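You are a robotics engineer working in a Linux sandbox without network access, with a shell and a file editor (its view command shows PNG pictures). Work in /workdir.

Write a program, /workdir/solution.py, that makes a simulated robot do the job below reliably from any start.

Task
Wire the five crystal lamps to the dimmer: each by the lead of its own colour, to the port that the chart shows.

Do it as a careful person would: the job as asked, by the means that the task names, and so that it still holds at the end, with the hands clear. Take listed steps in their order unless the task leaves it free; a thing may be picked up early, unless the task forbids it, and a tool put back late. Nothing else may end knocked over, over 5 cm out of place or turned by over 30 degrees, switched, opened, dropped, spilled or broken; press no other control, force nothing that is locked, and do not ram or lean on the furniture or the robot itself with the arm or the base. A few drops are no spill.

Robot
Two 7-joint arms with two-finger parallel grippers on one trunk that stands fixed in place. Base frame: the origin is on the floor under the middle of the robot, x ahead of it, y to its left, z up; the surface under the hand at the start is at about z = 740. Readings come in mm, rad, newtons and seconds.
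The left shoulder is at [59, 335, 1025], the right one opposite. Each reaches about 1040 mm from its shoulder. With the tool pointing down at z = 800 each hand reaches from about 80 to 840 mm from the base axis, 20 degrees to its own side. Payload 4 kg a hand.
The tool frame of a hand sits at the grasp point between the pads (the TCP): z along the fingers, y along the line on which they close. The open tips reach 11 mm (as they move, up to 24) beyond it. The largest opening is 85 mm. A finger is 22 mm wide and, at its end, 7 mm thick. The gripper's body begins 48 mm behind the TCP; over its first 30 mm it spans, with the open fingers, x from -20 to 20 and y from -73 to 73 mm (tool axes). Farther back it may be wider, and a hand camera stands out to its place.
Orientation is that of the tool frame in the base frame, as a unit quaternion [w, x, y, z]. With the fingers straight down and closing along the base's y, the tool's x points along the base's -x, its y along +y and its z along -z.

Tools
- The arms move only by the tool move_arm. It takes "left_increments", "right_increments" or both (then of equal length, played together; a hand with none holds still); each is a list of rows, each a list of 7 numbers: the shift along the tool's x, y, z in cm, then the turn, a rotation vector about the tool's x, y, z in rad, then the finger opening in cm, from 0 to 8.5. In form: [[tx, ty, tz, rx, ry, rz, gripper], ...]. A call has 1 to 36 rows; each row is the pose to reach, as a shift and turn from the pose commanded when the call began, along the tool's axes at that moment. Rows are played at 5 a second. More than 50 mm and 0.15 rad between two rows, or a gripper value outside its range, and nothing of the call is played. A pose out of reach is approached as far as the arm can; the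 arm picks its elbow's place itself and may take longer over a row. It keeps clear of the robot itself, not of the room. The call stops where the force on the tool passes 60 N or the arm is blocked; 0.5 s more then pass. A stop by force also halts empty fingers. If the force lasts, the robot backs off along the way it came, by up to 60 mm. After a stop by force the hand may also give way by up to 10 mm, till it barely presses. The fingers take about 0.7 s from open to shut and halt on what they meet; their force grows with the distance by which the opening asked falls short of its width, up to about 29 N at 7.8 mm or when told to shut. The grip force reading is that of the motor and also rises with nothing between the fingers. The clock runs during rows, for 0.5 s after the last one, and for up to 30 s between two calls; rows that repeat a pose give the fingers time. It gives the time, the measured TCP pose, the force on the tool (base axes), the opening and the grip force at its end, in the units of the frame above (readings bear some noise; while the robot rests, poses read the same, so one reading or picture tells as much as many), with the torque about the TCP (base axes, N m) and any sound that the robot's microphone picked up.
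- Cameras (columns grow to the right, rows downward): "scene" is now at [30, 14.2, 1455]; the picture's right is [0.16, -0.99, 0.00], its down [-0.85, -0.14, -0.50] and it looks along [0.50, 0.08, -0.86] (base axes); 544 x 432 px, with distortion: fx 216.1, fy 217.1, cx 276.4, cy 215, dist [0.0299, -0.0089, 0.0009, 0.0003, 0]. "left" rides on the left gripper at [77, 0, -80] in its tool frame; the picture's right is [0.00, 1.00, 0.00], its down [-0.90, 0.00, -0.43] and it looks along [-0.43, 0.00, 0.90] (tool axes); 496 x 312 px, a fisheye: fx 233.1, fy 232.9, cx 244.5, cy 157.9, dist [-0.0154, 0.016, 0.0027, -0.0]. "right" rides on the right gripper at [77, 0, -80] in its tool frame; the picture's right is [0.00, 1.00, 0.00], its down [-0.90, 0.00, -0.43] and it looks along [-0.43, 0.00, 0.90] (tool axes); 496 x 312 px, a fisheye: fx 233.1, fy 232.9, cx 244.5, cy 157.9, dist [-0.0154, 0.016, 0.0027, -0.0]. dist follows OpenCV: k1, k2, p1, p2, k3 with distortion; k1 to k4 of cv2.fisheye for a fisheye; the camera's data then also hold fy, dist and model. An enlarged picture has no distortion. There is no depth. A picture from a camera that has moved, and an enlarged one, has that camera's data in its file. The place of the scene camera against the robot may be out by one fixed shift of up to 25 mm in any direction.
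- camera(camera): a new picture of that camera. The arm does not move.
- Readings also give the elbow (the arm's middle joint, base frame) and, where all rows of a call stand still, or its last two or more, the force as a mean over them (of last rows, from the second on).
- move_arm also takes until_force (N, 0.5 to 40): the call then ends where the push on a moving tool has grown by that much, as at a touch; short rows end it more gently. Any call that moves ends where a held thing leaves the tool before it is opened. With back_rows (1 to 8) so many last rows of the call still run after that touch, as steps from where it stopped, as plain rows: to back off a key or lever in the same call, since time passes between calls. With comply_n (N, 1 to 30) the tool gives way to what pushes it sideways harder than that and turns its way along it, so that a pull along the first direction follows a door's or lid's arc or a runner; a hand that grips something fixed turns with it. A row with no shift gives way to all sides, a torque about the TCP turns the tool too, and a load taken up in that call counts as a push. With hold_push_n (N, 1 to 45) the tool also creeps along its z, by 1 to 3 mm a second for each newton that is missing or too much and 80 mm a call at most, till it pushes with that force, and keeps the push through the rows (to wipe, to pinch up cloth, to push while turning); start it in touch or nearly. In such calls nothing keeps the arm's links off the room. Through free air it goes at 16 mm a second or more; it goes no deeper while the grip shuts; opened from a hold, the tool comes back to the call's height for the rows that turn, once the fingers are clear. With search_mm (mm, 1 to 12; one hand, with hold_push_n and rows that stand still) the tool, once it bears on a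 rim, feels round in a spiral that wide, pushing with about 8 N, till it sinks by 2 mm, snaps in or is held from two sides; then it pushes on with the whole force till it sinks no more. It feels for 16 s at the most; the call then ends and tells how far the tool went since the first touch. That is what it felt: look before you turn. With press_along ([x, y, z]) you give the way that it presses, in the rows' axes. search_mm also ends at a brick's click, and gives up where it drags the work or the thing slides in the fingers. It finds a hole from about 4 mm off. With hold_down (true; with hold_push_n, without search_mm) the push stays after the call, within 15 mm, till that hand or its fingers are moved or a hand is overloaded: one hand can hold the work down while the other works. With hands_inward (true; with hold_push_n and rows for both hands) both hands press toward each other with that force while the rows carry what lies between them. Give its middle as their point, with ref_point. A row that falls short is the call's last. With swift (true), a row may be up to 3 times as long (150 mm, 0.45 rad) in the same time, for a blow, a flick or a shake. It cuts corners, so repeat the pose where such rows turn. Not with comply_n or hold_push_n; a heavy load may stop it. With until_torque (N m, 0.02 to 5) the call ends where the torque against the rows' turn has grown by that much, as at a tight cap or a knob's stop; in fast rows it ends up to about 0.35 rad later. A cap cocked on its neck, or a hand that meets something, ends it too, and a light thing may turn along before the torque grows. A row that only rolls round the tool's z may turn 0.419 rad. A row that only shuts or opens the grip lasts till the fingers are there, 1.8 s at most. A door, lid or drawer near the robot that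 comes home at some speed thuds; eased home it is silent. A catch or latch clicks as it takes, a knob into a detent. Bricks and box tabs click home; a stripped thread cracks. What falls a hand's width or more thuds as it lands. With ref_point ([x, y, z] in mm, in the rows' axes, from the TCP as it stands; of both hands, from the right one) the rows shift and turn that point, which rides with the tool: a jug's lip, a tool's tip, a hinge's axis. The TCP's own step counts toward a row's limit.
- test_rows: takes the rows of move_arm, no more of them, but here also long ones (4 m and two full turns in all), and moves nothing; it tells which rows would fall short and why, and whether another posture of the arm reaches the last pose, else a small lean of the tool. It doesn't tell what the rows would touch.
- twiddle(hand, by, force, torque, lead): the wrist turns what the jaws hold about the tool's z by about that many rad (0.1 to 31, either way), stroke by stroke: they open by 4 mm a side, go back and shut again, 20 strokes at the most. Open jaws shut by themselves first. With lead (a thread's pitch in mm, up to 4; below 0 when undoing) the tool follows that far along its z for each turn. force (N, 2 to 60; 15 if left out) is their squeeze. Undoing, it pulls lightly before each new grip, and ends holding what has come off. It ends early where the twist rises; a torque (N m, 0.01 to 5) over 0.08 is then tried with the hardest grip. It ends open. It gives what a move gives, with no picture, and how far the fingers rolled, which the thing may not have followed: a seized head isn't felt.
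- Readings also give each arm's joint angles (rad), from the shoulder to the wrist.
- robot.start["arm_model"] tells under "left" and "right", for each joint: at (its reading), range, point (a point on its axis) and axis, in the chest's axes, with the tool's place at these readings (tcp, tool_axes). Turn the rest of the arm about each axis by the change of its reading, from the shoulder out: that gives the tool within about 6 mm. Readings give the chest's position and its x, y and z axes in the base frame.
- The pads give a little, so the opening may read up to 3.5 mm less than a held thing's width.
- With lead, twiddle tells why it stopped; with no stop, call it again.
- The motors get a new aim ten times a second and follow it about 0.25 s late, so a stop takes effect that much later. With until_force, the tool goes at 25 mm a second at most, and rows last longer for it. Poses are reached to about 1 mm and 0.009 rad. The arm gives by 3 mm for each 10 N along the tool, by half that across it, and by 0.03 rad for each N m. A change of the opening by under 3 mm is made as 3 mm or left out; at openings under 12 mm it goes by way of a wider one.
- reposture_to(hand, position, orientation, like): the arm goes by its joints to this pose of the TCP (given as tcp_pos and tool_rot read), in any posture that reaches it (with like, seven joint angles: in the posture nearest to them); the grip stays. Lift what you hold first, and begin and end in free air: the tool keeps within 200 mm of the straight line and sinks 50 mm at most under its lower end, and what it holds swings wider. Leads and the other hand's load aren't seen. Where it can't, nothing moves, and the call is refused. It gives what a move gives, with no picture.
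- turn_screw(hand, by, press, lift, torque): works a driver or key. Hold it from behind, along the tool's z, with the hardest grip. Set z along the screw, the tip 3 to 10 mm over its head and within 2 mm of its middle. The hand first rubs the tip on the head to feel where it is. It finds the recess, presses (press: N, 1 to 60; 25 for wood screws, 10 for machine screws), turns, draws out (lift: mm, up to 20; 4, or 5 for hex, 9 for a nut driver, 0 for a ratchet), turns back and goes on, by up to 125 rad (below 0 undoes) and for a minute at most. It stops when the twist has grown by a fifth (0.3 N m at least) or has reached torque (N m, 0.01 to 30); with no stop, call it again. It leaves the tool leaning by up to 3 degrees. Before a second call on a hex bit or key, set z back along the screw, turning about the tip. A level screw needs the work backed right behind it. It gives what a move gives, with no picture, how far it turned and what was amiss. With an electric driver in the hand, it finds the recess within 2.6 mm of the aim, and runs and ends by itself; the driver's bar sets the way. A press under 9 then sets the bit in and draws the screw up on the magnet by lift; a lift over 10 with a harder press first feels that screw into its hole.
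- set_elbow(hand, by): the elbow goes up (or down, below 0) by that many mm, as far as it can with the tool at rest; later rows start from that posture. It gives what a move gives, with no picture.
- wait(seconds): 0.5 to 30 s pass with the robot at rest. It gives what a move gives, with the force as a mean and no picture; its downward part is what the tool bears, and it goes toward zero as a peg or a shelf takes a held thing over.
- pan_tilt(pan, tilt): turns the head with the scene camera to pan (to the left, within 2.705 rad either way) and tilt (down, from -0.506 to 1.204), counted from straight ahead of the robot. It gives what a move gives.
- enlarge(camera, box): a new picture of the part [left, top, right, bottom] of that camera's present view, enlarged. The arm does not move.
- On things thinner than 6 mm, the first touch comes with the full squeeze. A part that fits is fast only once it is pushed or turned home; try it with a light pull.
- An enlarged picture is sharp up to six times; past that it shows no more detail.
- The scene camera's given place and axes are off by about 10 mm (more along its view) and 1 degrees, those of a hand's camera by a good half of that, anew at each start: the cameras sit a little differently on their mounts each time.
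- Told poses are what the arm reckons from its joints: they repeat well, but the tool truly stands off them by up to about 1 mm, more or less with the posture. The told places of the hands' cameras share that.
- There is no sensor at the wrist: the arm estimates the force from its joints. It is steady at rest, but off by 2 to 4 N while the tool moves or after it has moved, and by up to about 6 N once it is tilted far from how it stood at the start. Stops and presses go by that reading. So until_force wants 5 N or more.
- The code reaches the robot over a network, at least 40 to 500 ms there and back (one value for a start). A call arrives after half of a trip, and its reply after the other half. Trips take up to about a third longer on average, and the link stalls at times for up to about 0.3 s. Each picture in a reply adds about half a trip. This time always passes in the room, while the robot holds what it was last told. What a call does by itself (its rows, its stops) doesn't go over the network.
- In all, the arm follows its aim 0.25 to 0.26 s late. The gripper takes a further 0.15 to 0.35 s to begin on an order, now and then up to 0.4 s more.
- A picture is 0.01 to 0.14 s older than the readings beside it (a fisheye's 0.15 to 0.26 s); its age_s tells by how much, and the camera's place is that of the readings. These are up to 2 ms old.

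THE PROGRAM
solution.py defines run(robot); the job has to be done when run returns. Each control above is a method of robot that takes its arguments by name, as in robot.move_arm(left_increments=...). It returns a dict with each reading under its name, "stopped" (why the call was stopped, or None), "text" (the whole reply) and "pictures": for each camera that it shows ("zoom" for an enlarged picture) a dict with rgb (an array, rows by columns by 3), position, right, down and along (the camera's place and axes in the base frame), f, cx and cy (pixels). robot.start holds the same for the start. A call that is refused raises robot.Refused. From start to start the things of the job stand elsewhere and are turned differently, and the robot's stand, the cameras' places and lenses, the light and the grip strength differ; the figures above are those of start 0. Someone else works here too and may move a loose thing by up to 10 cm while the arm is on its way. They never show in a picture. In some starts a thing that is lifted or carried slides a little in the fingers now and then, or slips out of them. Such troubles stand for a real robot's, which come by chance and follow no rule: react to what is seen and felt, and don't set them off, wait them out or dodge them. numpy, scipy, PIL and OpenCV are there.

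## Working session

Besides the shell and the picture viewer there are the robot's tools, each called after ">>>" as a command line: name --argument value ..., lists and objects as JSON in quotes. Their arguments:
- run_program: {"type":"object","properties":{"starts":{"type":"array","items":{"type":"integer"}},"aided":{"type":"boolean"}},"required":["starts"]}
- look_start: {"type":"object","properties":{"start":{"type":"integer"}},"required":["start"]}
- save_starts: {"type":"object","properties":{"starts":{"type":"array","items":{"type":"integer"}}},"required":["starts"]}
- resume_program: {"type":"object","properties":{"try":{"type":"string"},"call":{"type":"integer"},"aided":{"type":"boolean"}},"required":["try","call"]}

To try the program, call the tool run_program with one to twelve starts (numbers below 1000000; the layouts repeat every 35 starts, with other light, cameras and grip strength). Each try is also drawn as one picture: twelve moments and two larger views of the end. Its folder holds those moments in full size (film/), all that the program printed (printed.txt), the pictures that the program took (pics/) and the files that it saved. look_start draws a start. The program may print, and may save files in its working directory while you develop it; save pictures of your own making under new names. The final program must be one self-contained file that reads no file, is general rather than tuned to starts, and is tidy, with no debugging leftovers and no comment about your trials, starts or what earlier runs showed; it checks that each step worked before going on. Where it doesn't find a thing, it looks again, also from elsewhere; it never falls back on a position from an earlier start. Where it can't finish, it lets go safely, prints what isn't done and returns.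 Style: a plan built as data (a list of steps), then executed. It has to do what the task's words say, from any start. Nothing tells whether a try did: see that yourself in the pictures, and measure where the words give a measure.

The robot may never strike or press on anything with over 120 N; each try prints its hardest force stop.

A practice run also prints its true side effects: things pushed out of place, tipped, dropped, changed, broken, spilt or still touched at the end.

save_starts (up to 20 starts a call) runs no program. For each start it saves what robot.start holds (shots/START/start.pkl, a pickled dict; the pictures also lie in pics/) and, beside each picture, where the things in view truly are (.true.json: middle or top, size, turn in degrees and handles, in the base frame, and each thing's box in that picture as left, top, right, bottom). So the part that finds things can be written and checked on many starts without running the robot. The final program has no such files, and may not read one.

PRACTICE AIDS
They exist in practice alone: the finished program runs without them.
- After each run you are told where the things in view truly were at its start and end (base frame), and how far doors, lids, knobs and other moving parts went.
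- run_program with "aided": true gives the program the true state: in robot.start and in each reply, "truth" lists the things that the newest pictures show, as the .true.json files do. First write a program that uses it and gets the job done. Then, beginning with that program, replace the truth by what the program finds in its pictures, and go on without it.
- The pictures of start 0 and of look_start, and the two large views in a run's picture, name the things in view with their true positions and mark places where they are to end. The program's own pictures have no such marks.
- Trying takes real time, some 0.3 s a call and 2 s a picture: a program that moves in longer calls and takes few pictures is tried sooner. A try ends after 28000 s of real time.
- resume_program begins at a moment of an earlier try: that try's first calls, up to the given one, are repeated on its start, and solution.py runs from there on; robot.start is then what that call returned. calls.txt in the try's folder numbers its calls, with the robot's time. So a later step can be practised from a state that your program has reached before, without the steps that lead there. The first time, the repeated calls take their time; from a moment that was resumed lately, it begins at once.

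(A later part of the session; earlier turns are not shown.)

>>> run_program --starts '[0,2]' --aided true

```text
start 0: the program crashed; ended at 55 s after 46 calls; force stops 0; side effects: none; picture: runs/027_start0/film.png
truly, at the start (base frame, mm): orange lead middle [346.0, 239.0, 743.0]; orange plug middle [484.0, 248.0, 747.0], turned -111.0 degrees; orange plug middle [459.0, 140.0, 747.0], turned -109.0 degrees; white lead middle [374.0, -249.0, 743.0]; white plug middle [519.0, -234.0, 747.0], turned -108.0 degrees; white plug middle [483.0, -345.0, 747.0], turned -108.0 degrees; purple lead middle [319.0, -78.0, 742.0]; purple plug middle [429.0, 16.0, 747.0], turned -74.0 degrees; purple plug middle [462.0, -87.0, 747.0], turned -74.0 degrees; blue lead middle [398.0, 357.0, 744.0]; blue plug middle [539.0, 410.0, 747.0], turned -91.0 degrees; blue plug middle [522.0, 296.0, 747.0], turned -90.0 degrees; green lead middle [408.0, -81.0, 743.0]; green plug middle [530.0, -2.0, 747.0], turned -81.0 degrees; green plug middle [548.0, -117.0, 747.0], turned -81.0 degrees; selenite lamp middle [659.0, 248.0, 840.0], turned -85.0 degrees
truly, at the end (base frame, mm): orange lead middle [346.0, 239.0, 743.0]; orange plug middle [484.0, 248.0, 747.0], turned -111.0 degrees; orange plug middle [459.0, 140.0, 747.0], turned -109.0 degrees; white lead middle [374.0, -249.0, 743.0]; white plug middle [519.0, -234.0, 747.0], turned -108.0 degrees; white plug middle [483.0, -345.0, 747.0], turned -108.0 degrees; purple lead middle [319.0, -78.0, 742.0]; purple plug middle [429.0, 16.0, 747.0], turned -74.0 degrees; purple plug middle [462.0, -87.0, 747.0], turned -74.0 degrees; blue lead middle [398.0, 357.0, 744.0]; blue plug middle [539.0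, 410.0, 747.0], turned -91.0 degrees; blue plug middle [522.0, 296.0, 747.0], turned -90.0 degrees; green lead middle [408.0, -81.0, 743.0]; green plug middle [530.0, -2.0, 747.0], turned -81.0 degrees; green plug middle [548.0, -117.0, 747.0], turned -81.0 degrees; thumb nut middle [382.0, -585.0, 756.0], turned -90.0 degrees
Traceback (most recent call last):
  File "solution.py", line 1216, in run
    job.survey(); job.study_chart(); job.calibrate("left"); job.calibrate("right"); job.align_head()
                                                            ~~~~~~~~~~~~~^^^^^^^^^
  File "solution.py", line 970, in calibrate
    raise Trouble(f"the {hand} camera could not be calibrated")
<run_path>.Trouble: the right camera could not be calibrated

start 2: the program ran to its end; ended at 834 s after 452 calls; force stops 0; side effects: none; picture: runs/027_start2/film.png
truly, at the start (base frame, mm): orange lead middle [448.0, 101.0, 745.0]; orange plug middle [560.0, 195.0, 747.0], turned -75.0 degrees; orange plug middle [593.0, 83.0, 747.0], turned -75.0 degrees; white lead middle [365.0, -216.0, 742.0]; white plug middle [452.0, -100.0, 747.0], turned -60.0 degrees; white plug middle [509.0, -200.0, 747.0], turned -60.0 degrees; purple lead middle [379.0, 17.0, 744.0]; purple plug middle [506.0, 90.0, 747.0], turned -81.0 degrees; purple plug middle [517.0, -24.0, 747.0], turned -83.0 degrees; blue lead middle [477.0, 424.0, 743.0]; blue plug middle [588.0, 518.0, 747.0], turned -73.0 degrees; blue plug middle [621.0, 407.0, 747.0], turned -73.0 degrees; green lead middle [440.0, 125.0, 743.0]; green plug middle [583.0, 152.0, 747.0], turned -103.0 degrees; green plug middle [557.0, 39.0, 747.0], turned -103.0 degrees; agate lamp middle [724.0,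 -210.0, 822.0], turned -90.0 degrees
truly, at the end (base frame, mm): orange lead middle [448.0, 93.0, 743.0]; orange plug middle [557.0, 185.0, 747.0], turned -75.0 degrees; orange plug middle [598.0, 66.0, 747.0], turned -78.0 degrees; white lead middle [405.0, 26.0, 743.0]; white plug middle [551.0, 103.0, 747.0], turned -90.0 degrees; white plug middle [495.0, -132.0, 747.0], turned -131.0 degrees; purple lead middle [535.0, -41.0, 749.0]; purple plug middle [664.0, 14.0, 748.0], turned -89.0 degrees; purple plug middle [672.0, -101.0, 770.0], turned -93.0 degrees; blue lead middle [478.0, 420.0, 743.0]; blue plug middle [588.0, 518.0, 747.0], turned -73.0 degrees; blue plug middle [626.0, 388.0, 747.0], turned -76.0 degrees; green lead middle [532.0, -153.0, 752.0]; green plug middle [567.0, 41.0, 748.0], turned 98.0 degrees; green plug middle [636.0, -313.0, 770.0], turned -106.0 degrees; thumb nut middle [432.0, -535.0, 756.0], turned -90.0 degrees
['the purple lead in port 1', 'the orange lead in port 2', 'the orange lead in its lamp', 'the blue lead in port 3', 'the blue lead in its lamp', 'the white lead in port 4', 'the white lead in its lamp', 'the green lead in port 5'] 832.6 452
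```

```bash
cd /workdir; cut -c1-200 runs/027_start0/log.txt; grep -v "   to \|parked\|STATE" runs/027_start2/log.txt | cut -c1-190 | head -90
```

```text
c1 s0 t3   parked left [101.9 377.0 1441.2] [1.2 -0.90 -0.50] [-1.7 1.4 -0.80]
c2 s0 t5   parked right [81.9 -432.0 1433.0] [-0.80 -0.50 -0.60] [1.9 -1.2 -1.2]
c7 s3 t6 survey (595.2,31.7,770.0|-7.1) purple:(631.2,-139.3,770.0|-9.2) orange:(613.2,381.7,770.0|-13.8) blue:(583.2,-263.3,770.0|-2.3) white:(580.2,239.7,770.0|5.7) green:(640.2,-378.3,770.0|-4.6)
c26 s13 t29 cal left 40 0.18 [2.7 5.5 10.2 0.003 -0.008 -0.017] (605.6,38.3,770.0|-7.3)
c27 s13 t33   parked left [81.2 436.0 1430.9] [-0.80 0.000 -0.10] [-0.80 1.6 -2.3]
c45 s22 t52 cal right 40 0.64 [-5.6 2.4 6.0 -0.001 0.017 0.005] (606.2,33.9,770.0|-9.2)
c46 s22 t55   parked right [77.9 -460.0 1425.2] [-0.50 -1.1 -0.20] [2.0 0.20 -1.4]
c7 s3 t7 survey (671.1,66.2,770.0|13.8) purple:(686.1,-118.8,770.0|-3.4) orange:(717.1,414.2,770.0|-5.7) blue:(659.1,-223.8,770.0|0.0) white:(680.1,241.2,770.0|16.0) green:(651.1,-329.8,770.
c26 s13 t37 cal left 40 0.59 [-4.5 -2.7 6.9 0.002 0.015 0.028] (671.0,78.9,770.0|12.5)
c45 s22 t68 cal right 40 0.09 [-0.30 3.8 -1.7 -0.005 0.010 -0.003] (669.1,84.7,770.0|14.2)
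c49 s25 t74 head [-9.7 0.47 -1.0 -0.001 -0.009 0.001] purple:(684.1,-99.3,770.0|-3.4) orange:(717.1,433.7,770.0|-5.7) blue:(656.1,-204.3,770.0|0.0) white:(680.1,259.7,770.0|16.0) green:(648.
c52 s28 t74 loose green [[1.5 (587.1,152.7,746.8|-7.5)] [1.5 (561.1,38.7,746.8|-15.0)]]
c54 s29 t84 examine green <l t0.1 y0.0 b-1 a0 r-0.7> head (561.1,38.7,746.8|-15.0) fine (554.8,33.5,746.8|-13.9) 0.91 [T [0.82 5.9 0.20] 0.88 88]
c54 s29 t84   options [[0.000 -1.0] [0.000 2] [0.000 12] [0.000 22] [113.5 38] [154.2 48] [134.8 60] [128.0 72]]
c57 s29 t90   shut <l t0.1 y0.0 b-1 a0 r-0.7> 13.3 [-1.0 0.10 0.90] [-0.39 -1.3 1.5]
c58 s30 t90   hold 13.3 0.48 [T [0.56 -0.10 0.20] -0.12 88]
c59 s30 t92 TROUBLE the green plug does not sit cleanly in the fingers
c64 s33 t97 loose green [[1.5 (559.1,34.7,746.8|-15.0)] [1.5 (587.1,150.7,746.8|-15.0)]]
c66 s34 t103 examine green <l t0.1 y0.0 b-1 a0 r-0.7> head (559.1,34.7,746.8|-15.0) fine (554.2,28.4,746.8|-16.0) 0.91 [T [-0.55 4.7 0.20] 0.96 88]
c66 s34 t103   options [[0.000 -1.0] [0.000 2] [0.000 12] [0.000 22] [82.5 38] [135.2 48] [144.2 60] [132.5 72]]
c69 s34 t108   shut <l t0.1 y0.0 b-1 a0 r-0.7> 13.3 [-1.1 1.6 2.5] [0.19 -1.6 1.4]
c70 s35 t108   hold 13.3 0.46 [T [0.14 0.19 0.20] -0.040 89]
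c71 s35 t111 TROUBLE the green plug does not sit cleanly in the fingers
c76 s38 t116 loose green [[1.5 (559.1,28.7,746.8|-15.0)] [1.5 (587.1,150.7,746.8|-15.0)]]
c78 s39 t124 examine green <r t0.1 y0.0 b-1 a0 r-0.7> head (559.1,28.7,746.8|-15.0) fine (553.8,28.9,746.8|-17.4) 0.92 [T [0.43 -0.77 0.20] 0.43 88]
c78 s39 t124   options [[0.000 -1.0] [0.000 2] [0.000 12] [0.000 22] [47.8 38] [102.2 48] [139.2 60] [137.0 72]]
c81 s39 t130   shut <r t0.1 y0.0 b-1 a0 r-0.7> 13.6 [-1.2 -3.0 2.7] [-0.13 -0.34 1.1]
c82 s40 t130   hold 13.6 0.000 [T [0.13 0.52 0.20] 0.43 89]
c86 s41 t148   hole the green lead in its lamp 28.0 [4.5 -5.2 0.000] [-13.8 -13.4] [T [[onyx lamp [715.0 -333.0 809.0] -14.0]]]
c88 s42 t154   hold 13.6 0.003 [T [1.3 -0.31 1.2] 0.41 89]
c88 s42 t154   lined [[-0.09 -0.22 0.000]] [0.70 0.60 -0.10]
c96 s42 t167   RESULT the green lead in its lamp right True mouth -7.0 depth -0.34 aim 6.0
c97 s42 t168   unloaded [2.2 1.0 -0.40]
c103 s45 t175 loose green [[1.5 (537.1,126.7,746.8|60.0)]]
c105 s46 t181 examine green <l t0.1 y0.0 b-1 a0 r-0.7> head (537.1,126.7,746.8|60.0) fine (538.1,123.0,746.8|63.2) 0.91 [T [-0.07 4.6 0.20] 0.84 90]
c105 s46 t181   options [[0.000 -1.0] [0.000 2] [0.000 12] [0.000 22] [0.000 38] [1.5 48] [129.2 60] [377.2 72]]
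c108 s46 t187   shut <l t0.1 y0.0 b2 a0 r4.5> 13.6 [-1.1 0.50 -2.0] [-0.049 -0.11 -0.08]
c109 s47 t187   hold 13.6 0.50 [T [-0.047 0.24 0.20] -0.16 90]
c110 s47 t189 TROUBLE the green plug does not sit cleanly in the fingers
c115 s50 t195 loose green [[1.5 (539.1,126.7,746.8|60.0)]]
c117 s51 t201 examine green <l t0.1 y0.0 b-1 a0 r-0.7> head (539.1,126.7,746.8|60.0) fine (540.9,121.8,746.8|61.8) 0.91 [T [0.07 4.4 0.20] 0.18 90]
c117 s51 t201   options [[0.000 -1.0] [0.000 2] [0.000 12] [0.000 22] [0.000 38] [2.5 48] [132.5 60] [374.5 72]]
c120 s51 t207   shut <l t0.1 y0.0 b-1 a0 r-0.7> 13.6 [-1.4 2.0 1.8] [-0.72 -0.57 1.2]
c121 s52 t207   hold 13.6 0.58 [T [-0.69 0.07 0.20] -0.82 90]
c122 s52 t209 TROUBLE the green plug does not sit cleanly in the fingers
c127 s55 t214 loose purple [[1.5 (529.1,54.7,746.8|15.0)] [1.4 (521.1,-23.3,746.8|7.5)]]
c129 s56 t221 examine purple <r t0.1 y0.0 b-1 a0 r-0.7> head (521.1,-23.3,746.8|7.5) fine (517.6,-23.4,746.8|9.5) 0.92 [T [-0.85 -1.5 0.20] -0.46 90]
c129 s56 t221   options [[0.000 -1.0] [0.000 2] [61.0 12] [162.0 22] [166.5 38] [47.8 48] [0.000 60] [0.000 72]]
c132 s56 t227   shut <r t0.1 y0.0 b-1 a0 r-0.7> 13.6 [-0.10 -0.70 0.90] [-0.34 -0.96 1.0]
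c133 s57 t227   hold 13.6 0.011 [T [-0.69 0.44 0.20] -0.46 90]
c137 s58 t239   hole the purple lead in its lamp 28.0 [1.9 -2.7 0.000] [-3.4 -2.8] [T [[amethyst lamp [751.0 -107.0 827.0] -3.0]]]
c139 s59 t245   hold 13.6 0.000 [T [-0.12 -0.17 0.60] -0.25 90]
c139 s59 t245   lined [[0.26 0.038 0.000]] [0.70 0.10 0.000]
c150 s59 t261   RESULT the purple lead in its lamp right True mouth -5.9 depth 2.5 aim 11.1
c151 s59 t262   unloaded [1.6 1.4 -2.7]
c157 s62 t269 loose purple [[1.5 (601.1,40.7,746.8|0.0)]]
c159 s63 t276 examine purple <l t0.1 y0.0 b-1 a0 r-0.7> head (601.1,40.7,746.8|0.0) fine (597.6,32.9,746.8|2.5) 0.92 [T [-0.36 5.2 2.2] 2.5 82]
c159 s63 t276   options [[0.000 -1.0] [0.000 2] [0.000 12] [0.000 22] [3.0 38] [54.0 48] [202.2 60] [301.5 72]]
c162 s63 t282   shut <l t0.1 y0.0 b-1 a0 r-0.7> 13.6 [-0.30 3.3 2.0] [0.019 -0.54 1.5]
c163 s64 t282   hold 13.6 0.59 [T [0.38 -0.35 2.2] -0.46 82]
c164 s64 t284 TROUBLE the purple plug does not sit cleanly in the fingers
c169 s67 t288 loose purple [[1.5 (601.1,34.7,746.8|0.0)]]
c171 s68 t294 examine purple <l t0.1 y0.0 b-1 a0 r-0.7> head (601.1,34.7,746.8|0.0) fine (598.4,28.5,746.8|0.8) 0.92 [T [-0.38 4.5 2.2] 2.2 82]
c171 s68 t294   options [[0.000 -1.0] [0.000 2] [0.000 12] [0.000 22] [0.000 38] [26.8 48] [169.0 60] [261.8 72]]
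c174 s68 t300   shut <l t0.1 y0.0 b-1 a0 r-0.7> 13.6 [-1.5 2.5 2.5] [-0.54 -1.1 1.4]
c175 s69 t300   hold 13.6 0.57 [T [-0.46 -0.31 2.2] 0.19 82]
c176 s69 t302 TROUBLE the purple plug does not sit cleanly in the fingers
c181 s72 t308 loose purple [[1.5 (601.1,30.7,746.8|0.0)]]
c183 s73 t314 examine purple <l t0.1 y0.0 b-1 a0 r-0.7> head (601.1,30.7,746.8|0.0) fine (598.5,23.3,746.8|-1.3) 0.92 [T [-0.66 5.7 2.2] 2.3 82]
c183 s73 t314   options [[0.000 -1.0] [0.000 2] [0.000 12] [0.000 22] [0.000 38] [9.5 48] [132.0 60] [196.8 72]]
c186 s73 t321   shut <l t0.1 y0.0 b2 a0 r4.5> 13.6 [-0.80 1.4 0.70] [0.031 -1.0 -0.28]
c187 s74 t321   hold 13.6 0.54 [T [-0.51 -0.32 2.2] -0.74 83]
c188 s74 t323 TROUBLE the purple plug does not sit cleanly in the fingers
c193 s77 t328 loose purple [[1.5 (603.1,26.7,746.8|0.0)]]
c195 s78 t334 examine purple <l t0.1 y0.0 b-1 a0 r-0.7> head (603.1,26.7,746.8|0.0) fine (598.7,18.6,746.8|-2.9) 0.92 [T [-1.00 5.3 2.2] 1.9 82]
c195 s78 t334   options [[0.000 -1.0] [0.000 2] [0.000 12] [0.000 22] [0.000 38] [1.2 48] [97.0 60] [176.2 72]]
c198 s78 t339   shut <l t0.1 y0.0 b-1 a0 r-0.7> 13.6 [-0.70 1.9 1.1] [0.010 -0.28 1.5]
c199 s79 t339   hold 13.6 0.51 [T [-0.69 -0.40 2.2] -0.09 83]
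c200 s79 t342 TROUBLE the purple plug does not sit cleanly in the fingers
c205 s82 t347 loose orange [[1.5 (597.1,78.7,746.8|22.5)] [1.5 (563.1,194.7,746.8|22.5)]]
c207 s83 t354 examine orange <l t0.1 y0.0 b-1 a0 r-0.7> head (597.1,78.7,746.8|22.5) fine (595.8,72.4,746.8|23.4) 0.94 [T [0.14 4.9 0.20] 0.60 90]
c207 s83 t354   options [[0.000 -1.0] [0.000 2] [0.000 12] [0.000 22] [89.2 38] [280.8 48]]
c210 s83 t359   shut <l t0.1 y0.0 b-1 a0 r-0.7> 13.3 [-1.3 2.9 1.7] [-0.17 -1.5 1.5]
c211 s84 t359   hold 13.3 0.53 [T [-0.41 0.12 0.20] -0.40 90]
c212 s84 t361 TROUBLE the orange plug does not sit cleanly in the fingers
c217 s87 t366 loose orange [[1.5 (563.1,194.7,746.8|22.5)] [1.5 (599.1,72.7,746.8|22.5)]]
c219 s88 t373 examine orange <l t0.1 y0.0 b-1 a0 r-0.7> head (563.1,194.7,746.8|22.5) fine (561.4,189.7,746.8|19.8) 0.94 [T [-0.76 4.9 0.20] 1.2 90]
c219 s88 t373   options [[0.000 -1.0] [0.000 2] [0.000 12] [0.000 22] [0.000 38] [0.000 48] [0.000 60] [0.000 72]]
c222 s88 t378   shut <l t0.1 y0.0 b-1 a0 r-0.7> 13.3 [-2.5 2.2 2.3] [-0.45 -0.41 1.3]
c223 s89 t378   hold 13.3 0.56 [T [-0.57 -0.11 0.20] 0.21 90]
c224 s89 t380 TROUBLE the orange plug does not sit cleanly in the fingers
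c229 s92 t385 loose orange [[1.5 (565.1,192.7,746.8|22.5)] [1.5 (599.1,72.7,746.8|22.5)]]
c231 s93 t392 examine orange <l t0.1 y0.0 b-1 a0 r-0.7> head (599.1,72.7,746.8|22.5) fine (598.1,66.2,746.8|19.6) 0.94 [T [-0.71 4.2 0.20] 0.41 90]
c231 s93 t392   options [[0.000 -1.0] [0.000 2] [0.000 12] [0.000 22] [68.8 38] [258.0 48]]
c234 s93 t397   shut <l t0.1 y0.0 b-1 a0 r-0.7> 13.3 [-0.70 1.1 1.3] [-0.57 -0.97 1.3]
c235 s94 t397   hold 13.3 0.52 [T [-0.50 -0.17 0.20] 0.41 90]
c236 s94 t400 TROUBLE the orange plug does not sit cleanly in the fingers
```

```bash
cd /workdir; ls; wc -l src/*.py; cat build.sh; cat src/a_head.py src/b_rig.py src/dev.py
```

```text
base.py
build.sh
cal1.py
e1.py
e2.py
e3.py
e4.py
e5.py
ld.py
mont.py
pics
runs
shots
solution.py
src
src_old1
start0
t1.py
t2.py
t3.py
t4.py
v
x.sh
x_head.py
  133 src/a_head.py
  109 src/b_rig.py
  114 src/c_maps.py
  194 src/d_find.py
   66 src/dev.py
  154 src/e_measure.py
  516 src/f_job.py
 1286 total
#!/bin/bash
cd /workdir
if [ "$1" = final ]; then cat src/[a-z]_*.py | grep -v '#dev' | sed 's/Job(_hook(robot))/Job(robot)/' > solution.py; else cat src/[a-z]_*.py src/dev.py > solution.py; fi
python3 -c "import ast;ast.parse(open('solution.py').read())" && wc -l solution.py
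"""Wire five crystal lamps to a dimmer, each by the lead of its colour, to the port on the chart.

The head camera reads the chart and keeps track of the leads. The hand cameras, calibrated on the
dimmer's ports, measure sockets and plugs. Lengths are in mm, angles in rad, in the base frame.
"""
from dataclasses import dataclass, field, replace
from itertools import product

import cv2
import numpy as np
from scipy import ndimage
from scipy.optimize import least_squares, linear_sum_assignment, minimize
from scipy.spatial.transform import Rotation

HANDS = ("left", "right")
SIDE = {"left": 1, "right": -1}
UP = np.array([0.0, 0.0, 1.0])
WRIST, REACH = 310.0, 718.0          # the wrist behind the TCP, and its reach from the shoulder
FINGERTIP, FINGER_WIDTH = 23.7, 22.0
TILTS = (0.1, 0.17, 0.26, 0.34)      # the more upright the hand, the better it holds a plug
HOVER = 90.0                         # how far above a plug the hand looks at it
SNAG_FORCE = 9.0

# The things of the job.
TABLE = 740.0
SOCKET_Z = TABLE + 30.0
PORTS = (1, 2, 3, 4, 5)
PORT_PITCH = 36.0
PLUG_RADIUS = 6.8
PLUG_Z = TABLE + PLUG_RADIUS
BODY, PIN, CONE = 31.0, 9.0, 10.0
SEATED = 16.0
COLOURS = ("purple", "orange", "blue", "white", "green")
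HUES = {"purple": (0.45, 0.89), "orange": (0.72, -0.69), "blue": (-0.62, 0.78), "green": (-0.68, -0.73)}


class Trouble(Exception):
    """A step did not come off; it may be tried again after a fresh look."""


# ---------------------------------------------------------------------------------- geometry

def heading(yaw):
    return np.array([np.cos(yaw), np.sin(yaw), 0.0])


def leftward(yaw):
    return np.array([-np.sin(yaw), np.cos(yaw), 0.0])


def wrap(angle):
    return (angle + np.pi) % (2 * np.pi) - np.pi


def at_height(point, z):
    return np.array([point[0], point[1], z])


def flat_distance(a, b):
    return float(np.hypot(a[0] - b[0], a[1] - b[1]))


def tool_axes(yaw=0.0, tilt=0.0, roll=0.0):
    """Fingers down and tilted toward the heading yaw, the camera behind them, rolled about that heading."""
    return Rotation.from_euler("ZXY", [yaw, roll, np.pi - tilt]).as_matrix()


def shifted(pose, shift):
    return pose[0] + shift, pose[1]


def between(start, poses, step):
    """Poses at short, even steps on the straight way from start through these poses."""
    path, (position, axes) = [], start
    for goal, goal_axes in poses:
        turn = Rotation.from_matrix(axes.T @ goal_axes).as_rotvec()
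        count = int(max(1, np.ceil(np.linalg.norm(goal - position) / step), np.ceil(np.linalg.norm(turn) / 0.13)))
        for share in np.arange(1, count + 1) / count:
            path.append((position + share * (goal - position), axes @ Rotation.from_rotvec(share * turn).as_matrix()))
        position, axes = path[-1]
    return path


def sample(image, uv):
    """Bilinear values of a one-channel image at pixel places (..., 2); zero outside."""
    return ndimage.map_coordinates(image, [uv[..., 1], uv[..., 0]], order=1, cval=0.0)


class Shot:
    """A picture without distortion. `fix` corrects the told camera pose: a shift and a turn, in its axes."""

    def __init__(self, picture, fix):
        self.rgb = np.asarray(picture["rgb"])
        self.f = float(picture["f"])
        self.centre = np.array([picture["cx"], picture["cy"]], float)
        self.told = told_pose(picture)
        self.correct(fix)

    def correct(self, fix):
        self.position, self.axes = corrected(self.told, fix)
        return self

    def project(self, points):
        v = (np.asarray(points, float) - self.position) @ self.axes
        return v[..., :2] / np.maximum(v[..., 2:], 1.0) * self.f + self.centre

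    def hit(self, uv, z):
        """Where the rays through these pixels meet the level z."""
        xy = (np.asarray(uv, float) - self.centre) / self.f
        ray = np.concatenate([xy, np.ones_like(xy[..., :1])], -1) @ self.axes.T
        return self.position + ray * (z - self.position[2]) / ray[..., 2:]

    def scale(self, point):
        """Pixels for each mm at this point."""
        return self.f / float((point - self.position) @ self.axes[:, 2])

    def warp(self, points):
        """The picture's colours at a grid of points, and which of these it shows."""
        uv = self.project(points).astype(np.float32)
        height, width = self.rgb.shape[:2]
        shown = (uv > 1).all(-1) & (uv[..., 0] < width - 2) & (uv[..., 1] < height - 2)
        return cv2.remap(self.rgb, uv, None, cv2.INTER_LINEAR, borderMode=cv2.BORDER_REPLICATE), shown


def told_pose(picture):
    axes = np.array([picture["right"], picture["down"], picture["along"]], float).T
    return np.array(picture["position"], float), axes


def corrected(pose, fix):
    position, axes = pose
    return position + axes @ fix[:3], axes @ Rotation.from_rotvec(fix[3:]).as_matrix()


# ---------------------------------------------------------------------------------- the robot

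class Rig:
    """Moves to poses in the base frame, and aimed pictures."""

    def __init__(self, robot):
        self.robot = robot
        self.reading = robot.start
        self.lens = robot.start["pictures"]
        self.aim = {hand: self.pose(hand) for hand in HANDS}
        self.opening = {hand: self.width(hand) for hand in HANDS}
        self.fix = {camera: np.zeros(6) for camera in HANDS + ("scene",)}
        self.head = told_pose(self.lens["scene"])
        self.mount, self.shoulder = {}, {}
        chest = np.array(robot.start["chest position"])
        for hand in HANDS:
            (tcp, tool), (position, axes) = self.pose(hand), told_pose(self.lens[hand])
            self.mount[hand] = tool.T @ (position - tcp), tool.T @ axes
            self.shoulder[hand] = chest + robot.start["arm_model"][hand]["point"][1]

    def pose(self, hand):
        w, x, y, z = self.reading[hand + "_tool_rot"]
        return np.array(self.reading[hand + "_tcp_pos"], float), Rotation.from_quat([x, y, z, w]).as_matrix()

    def width(self, hand):
        return self.reading[hand + "_gripper_width"]

    def force(self, hand):
        return np.array(self.reading[hand + "_force"], float)

    def overreach(self, hand, position, axes):
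        """By how much the wrist would lie beyond the arm's comfortable reach."""
        return float(np.linalg.norm(position - WRIST * axes[:, 2] - self.shoulder[hand])) - REACH

    def twist_room(self, hand, position, axes):
        """How far the hand could still turn about the upright at this pose; below zero, it is out of range."""
        (x, y, _), across = position - self.shoulder[hand], axes[:, 1]
        twist = 1.3 + wrap(SIDE[hand] * (np.arctan2(-across[0], across[1]) - np.arctan2(y, x)) - 1.3)
        slack = -self.overreach(hand, position, axes)
        return min(twist + min(0.75, 0.11 + 0.0025 * slack), min(3.1, 0.9 + 0.022 * slack) - twist)

    def within_reach(self, hand, position, axes):
        """This position, drawn in toward the shoulder as far as needed."""
        position = np.array(position, float)
        while self.overreach(hand, position, axes) > 0:
            inward = at_height(self.shoulder[hand] - position, 0.0)
            position += 5 * inward / np.linalg.norm(inward)
        return position

    def move(self, hand, *poses, opening=None, step=45.0, rest=0, **options):
        """Go straight through these poses, (position, axes) each. Returns the reply of the last call."""
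        if opening is not None:
            self.opening[hand] = opening
        path = between(self.aim[hand], poses or [self.aim[hand]], step)
        path += path[-1:] * rest
        while path:
            part, path = path[:30], path[30:]
            origin, frame = self.aim[hand]
            grip = float(np.clip(self.opening[hand], 0, 85)) / 10
            rows = [[*(frame.T @ (p - origin) / 10).tolist(),
                     *Rotation.from_matrix(frame.T @ r).as_rotvec().tolist(), grip] for p, r in part]
            self.reading = self.robot.move_arm(**{hand + "_increments": rows}, **options)
            self.aim[hand] = self.pose(hand) if self.reading["stopped"] else part[-1]
            if self.reading["stopped"]:
                break
        return self.reading

    def travel(self, hand, *poses, **options):
        """A move through free air, which has to arrive."""
        for _ in range(3):
            reply = self.move(hand, *poses, **options)
            if reply["stopped"]:
                raise Trouble(f"the {hand} hand was stopped: {reply['stopped']}")
            (position, axes), (goal, goal_axes) = self.pose(hand), self.aim[hand]
            if (np.linalg.norm(position - goal) < 3.5
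                    and Rotation.from_matrix(axes.T @ goal_axes).magnitude() < 0.03):
                return
            note("  short", hand, position - goal, self.force(hand), reply["text"][-200:].replace("\n", " "))  #dev
            self.aim[hand], poses = (position, axes), [(goal, goal_axes)]
        raise Trouble(f"the {hand} hand fell short of its pose")

    def turn_head(self, pan, tilt):
        self.reading = self.robot.pan_tilt(pan=float(pan), tilt=float(tilt))
        self.head = told_pose(self.robot.camera(camera="scene")["pictures"]["scene"])

    def look(self, camera, points):
        """An enlarged picture that takes in these points."""
        pose, lens = self.head, self.lens[camera]
        if camera != "scene":
            (tcp, tool), (offset, axes) = self.pose(camera), self.mount[camera]
            pose = tcp + tool @ offset, tool @ axes
        position, axes = corrected(pose, self.fix[camera])
        v = (np.asarray(points, float) - position) @ axes
        radius = np.maximum(np.hypot(v[:, 0], v[:, 1]), 1e-6)
        spread = radius / v[:, 2] if camera == "scene" else np.arctan2(radius, v[:, 2])
        uv = v[:, :2] * (lens["f"] * spread / radius)[:, None] + [lens["cx"], lens["cy"]]
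        size = np.array(lens["rgb"].shape[1::-1])
        low = np.clip(np.floor(uv.min(0)), 0, size - 40)
        high = np.clip(np.ceil(uv.max(0)), low + 40, size)
        reply = self.robot.enlarge(camera=camera, box=[int(n) for n in (*low, *high)])
        return Shot(reply["pictures"]["zoom"], self.fix[camera])


def block(centre, yaw, along, across, height=(0.0, 0.0)):
    """The corners of a box, given by its spans ahead of, left of and above a point."""
    return np.array([centre + a * heading(yaw) + b * leftward(yaw) + c * UP
                     for a, b, c in product(along, across, height)])


import pickle as _pk, json as _js
_log = {"n": 0, "truth": None, "tag": ""}
def _hook(robot):
    class R:
        start = robot.start; Refused = robot.Refused
        def __getattr__(s, k):
            fn = getattr(robot, k)
            def call(**a):
                r = fn(**a); _log["calls"] = _log.get("calls", 0) + 1; _log["t"] = r.get("time_s", _log.get("t"))
                for line in r["text"].split("\n"):
                    if "heard" in line and line.strip() != "heard: snap": note("   HEARD", line)
                if "truth" in r and k == "enlarge": _log["truth"] = r["truth"]
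                return r
            return call
    return R()
_look = Rig.look
def _dlook(self, camera, points):
    import sys
    s = _look(self, camera, points); _log["n"] += 1
    who = sys._getframe(1).f_code.co_name
    s.name = f"s{_log['n']:03d}_{who}_{camera}"; s.truth = _log["truth"]
    _pk.dump(dict(png=cv2.imencode('.png', s.rgb[..., ::-1])[1], f=s.f, centre=s.centre, told=s.told, fix=self.fix[camera].copy(), truth=_log["truth"], camera=camera,
                  pose=None if camera == "scene" else self.pose(camera), call=_log.get("calls"), points=np.array(points), tag=_log["tag"],
                  width=None if camera == "scene" else self.width(camera)), open(s.name + ".pkl", "wb"))
    return s
Rig.look = _dlook
def _fmt(v):
    if isinstance(v, (Fixture, Plug)): return f"({v.centre[0]:.1f},{v.centre[1]:.1f},{v.centre[2]:.1f}|{np.degrees(v.yaw):.1f})"
    if isinstance(v, Grip): return f"<{v.hand[0]} t{v.tilt} y{v.turn:.1f} b{v.behind:.0f} a{v.aside:.0f} r{v.rise:.1f}>"
    if isinstance(v, dict): return " ".join(f"{k}:{_fmt(x)}" for k, x in v.items())
    if isinstance(v, (list, tuple, np.ndarray)): return "[" + " ".join(_fmt(x) for x in v) + "]"
    if isinstance(v, (float, np.floating)): return f"{v:.1f}" if abs(v) >= 1 else f"{v:.3f}" if abs(v) < .05 else f"{v:.2f}"
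    return str(v)
def note(*a):
    open("log.txt", "a").write(f"c{_log.get('calls')} s{_log['n']} t{_log.get('t') or 0:.0f} " + " ".join(_fmt(x) for x in a) + "\n")
def truth(shot, name, plug=None):
    T = [t for t in (shot.truth or []) if t["name"].endswith(name + (" plug" if plug else ""))]
    if not T: return ""
    if plug is None: return "T", [(t["name"], t["centre"], t["yaw"] + 90) for t in T]
    t = min(T, key=lambda t: np.linalg.norm(t["centre"] - plug.centre))
    return "T", np.array([plug.axis, leftward(plug.yaw), UP]) @ (t["centre"] - plug.centre), np.degrees(wrap(np.radians(t["yaw"] + 90) - plug.yaw)), t.get("tilt")
import dataclasses as _dc
def _plain(v):
    if _dc.is_dataclass(v) and not isinstance(v, type): return {"__dc__": type(v).__name__, **{f.name: _plain(getattr(v, f.name)) for f in _dc.fields(v)}}
    if isinstance(v, dict): return {k: _plain(x) for k, x in v.items()}
    if isinstance(v, (list, tuple)): return type(v)(_plain(x) for x in v)
    return v
def _rich(v):
        d = {k: _rich(x) for k, x in v.items() if k != "__dc__"}
        return globals()[v["__dc__"]](**d) if "__dc__" in v else d
    if isinstance(v, (list, tuple)): return type(v)(_rich(x) for x in v)
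    return v
def save_state(job, tag=""):
    rig = {k: v for k, v in vars(job.rig).items() if k not in ("robot", "reading", "lens")}
    lens = {c: {k: (np.zeros(np.shape(v), np.uint8) if k == "rgb" else v) for k, v in p.items()} for c, p in job.rig.lens.items()}
    import gzip
    _pk.dump((_plain({k: v for k, v in vars(job).items() if k not in ("rig", "table")}), _plain(rig), lens, dict(_log, truth=None)), gzip.open(f"state_{_log.get('calls', 0)}.gz", "wb"))
    note("STATE", tag)
def restore(robot, run, call):
    import gzip
    j, r, lens, log = _pk.load(gzip.open(f"/workdir/runs/{run}/state_{call}.gz"))
    job = Job.__new__(Job); job.rig = Rig.__new__(Rig); vars(job).update(_rich(j)); vars(job.rig).update(_rich(r))
    job.rig.robot = _hook(robot); job.rig.reading = robot.start; job.rig.lens = lens; _log.update(log)
    return job
```

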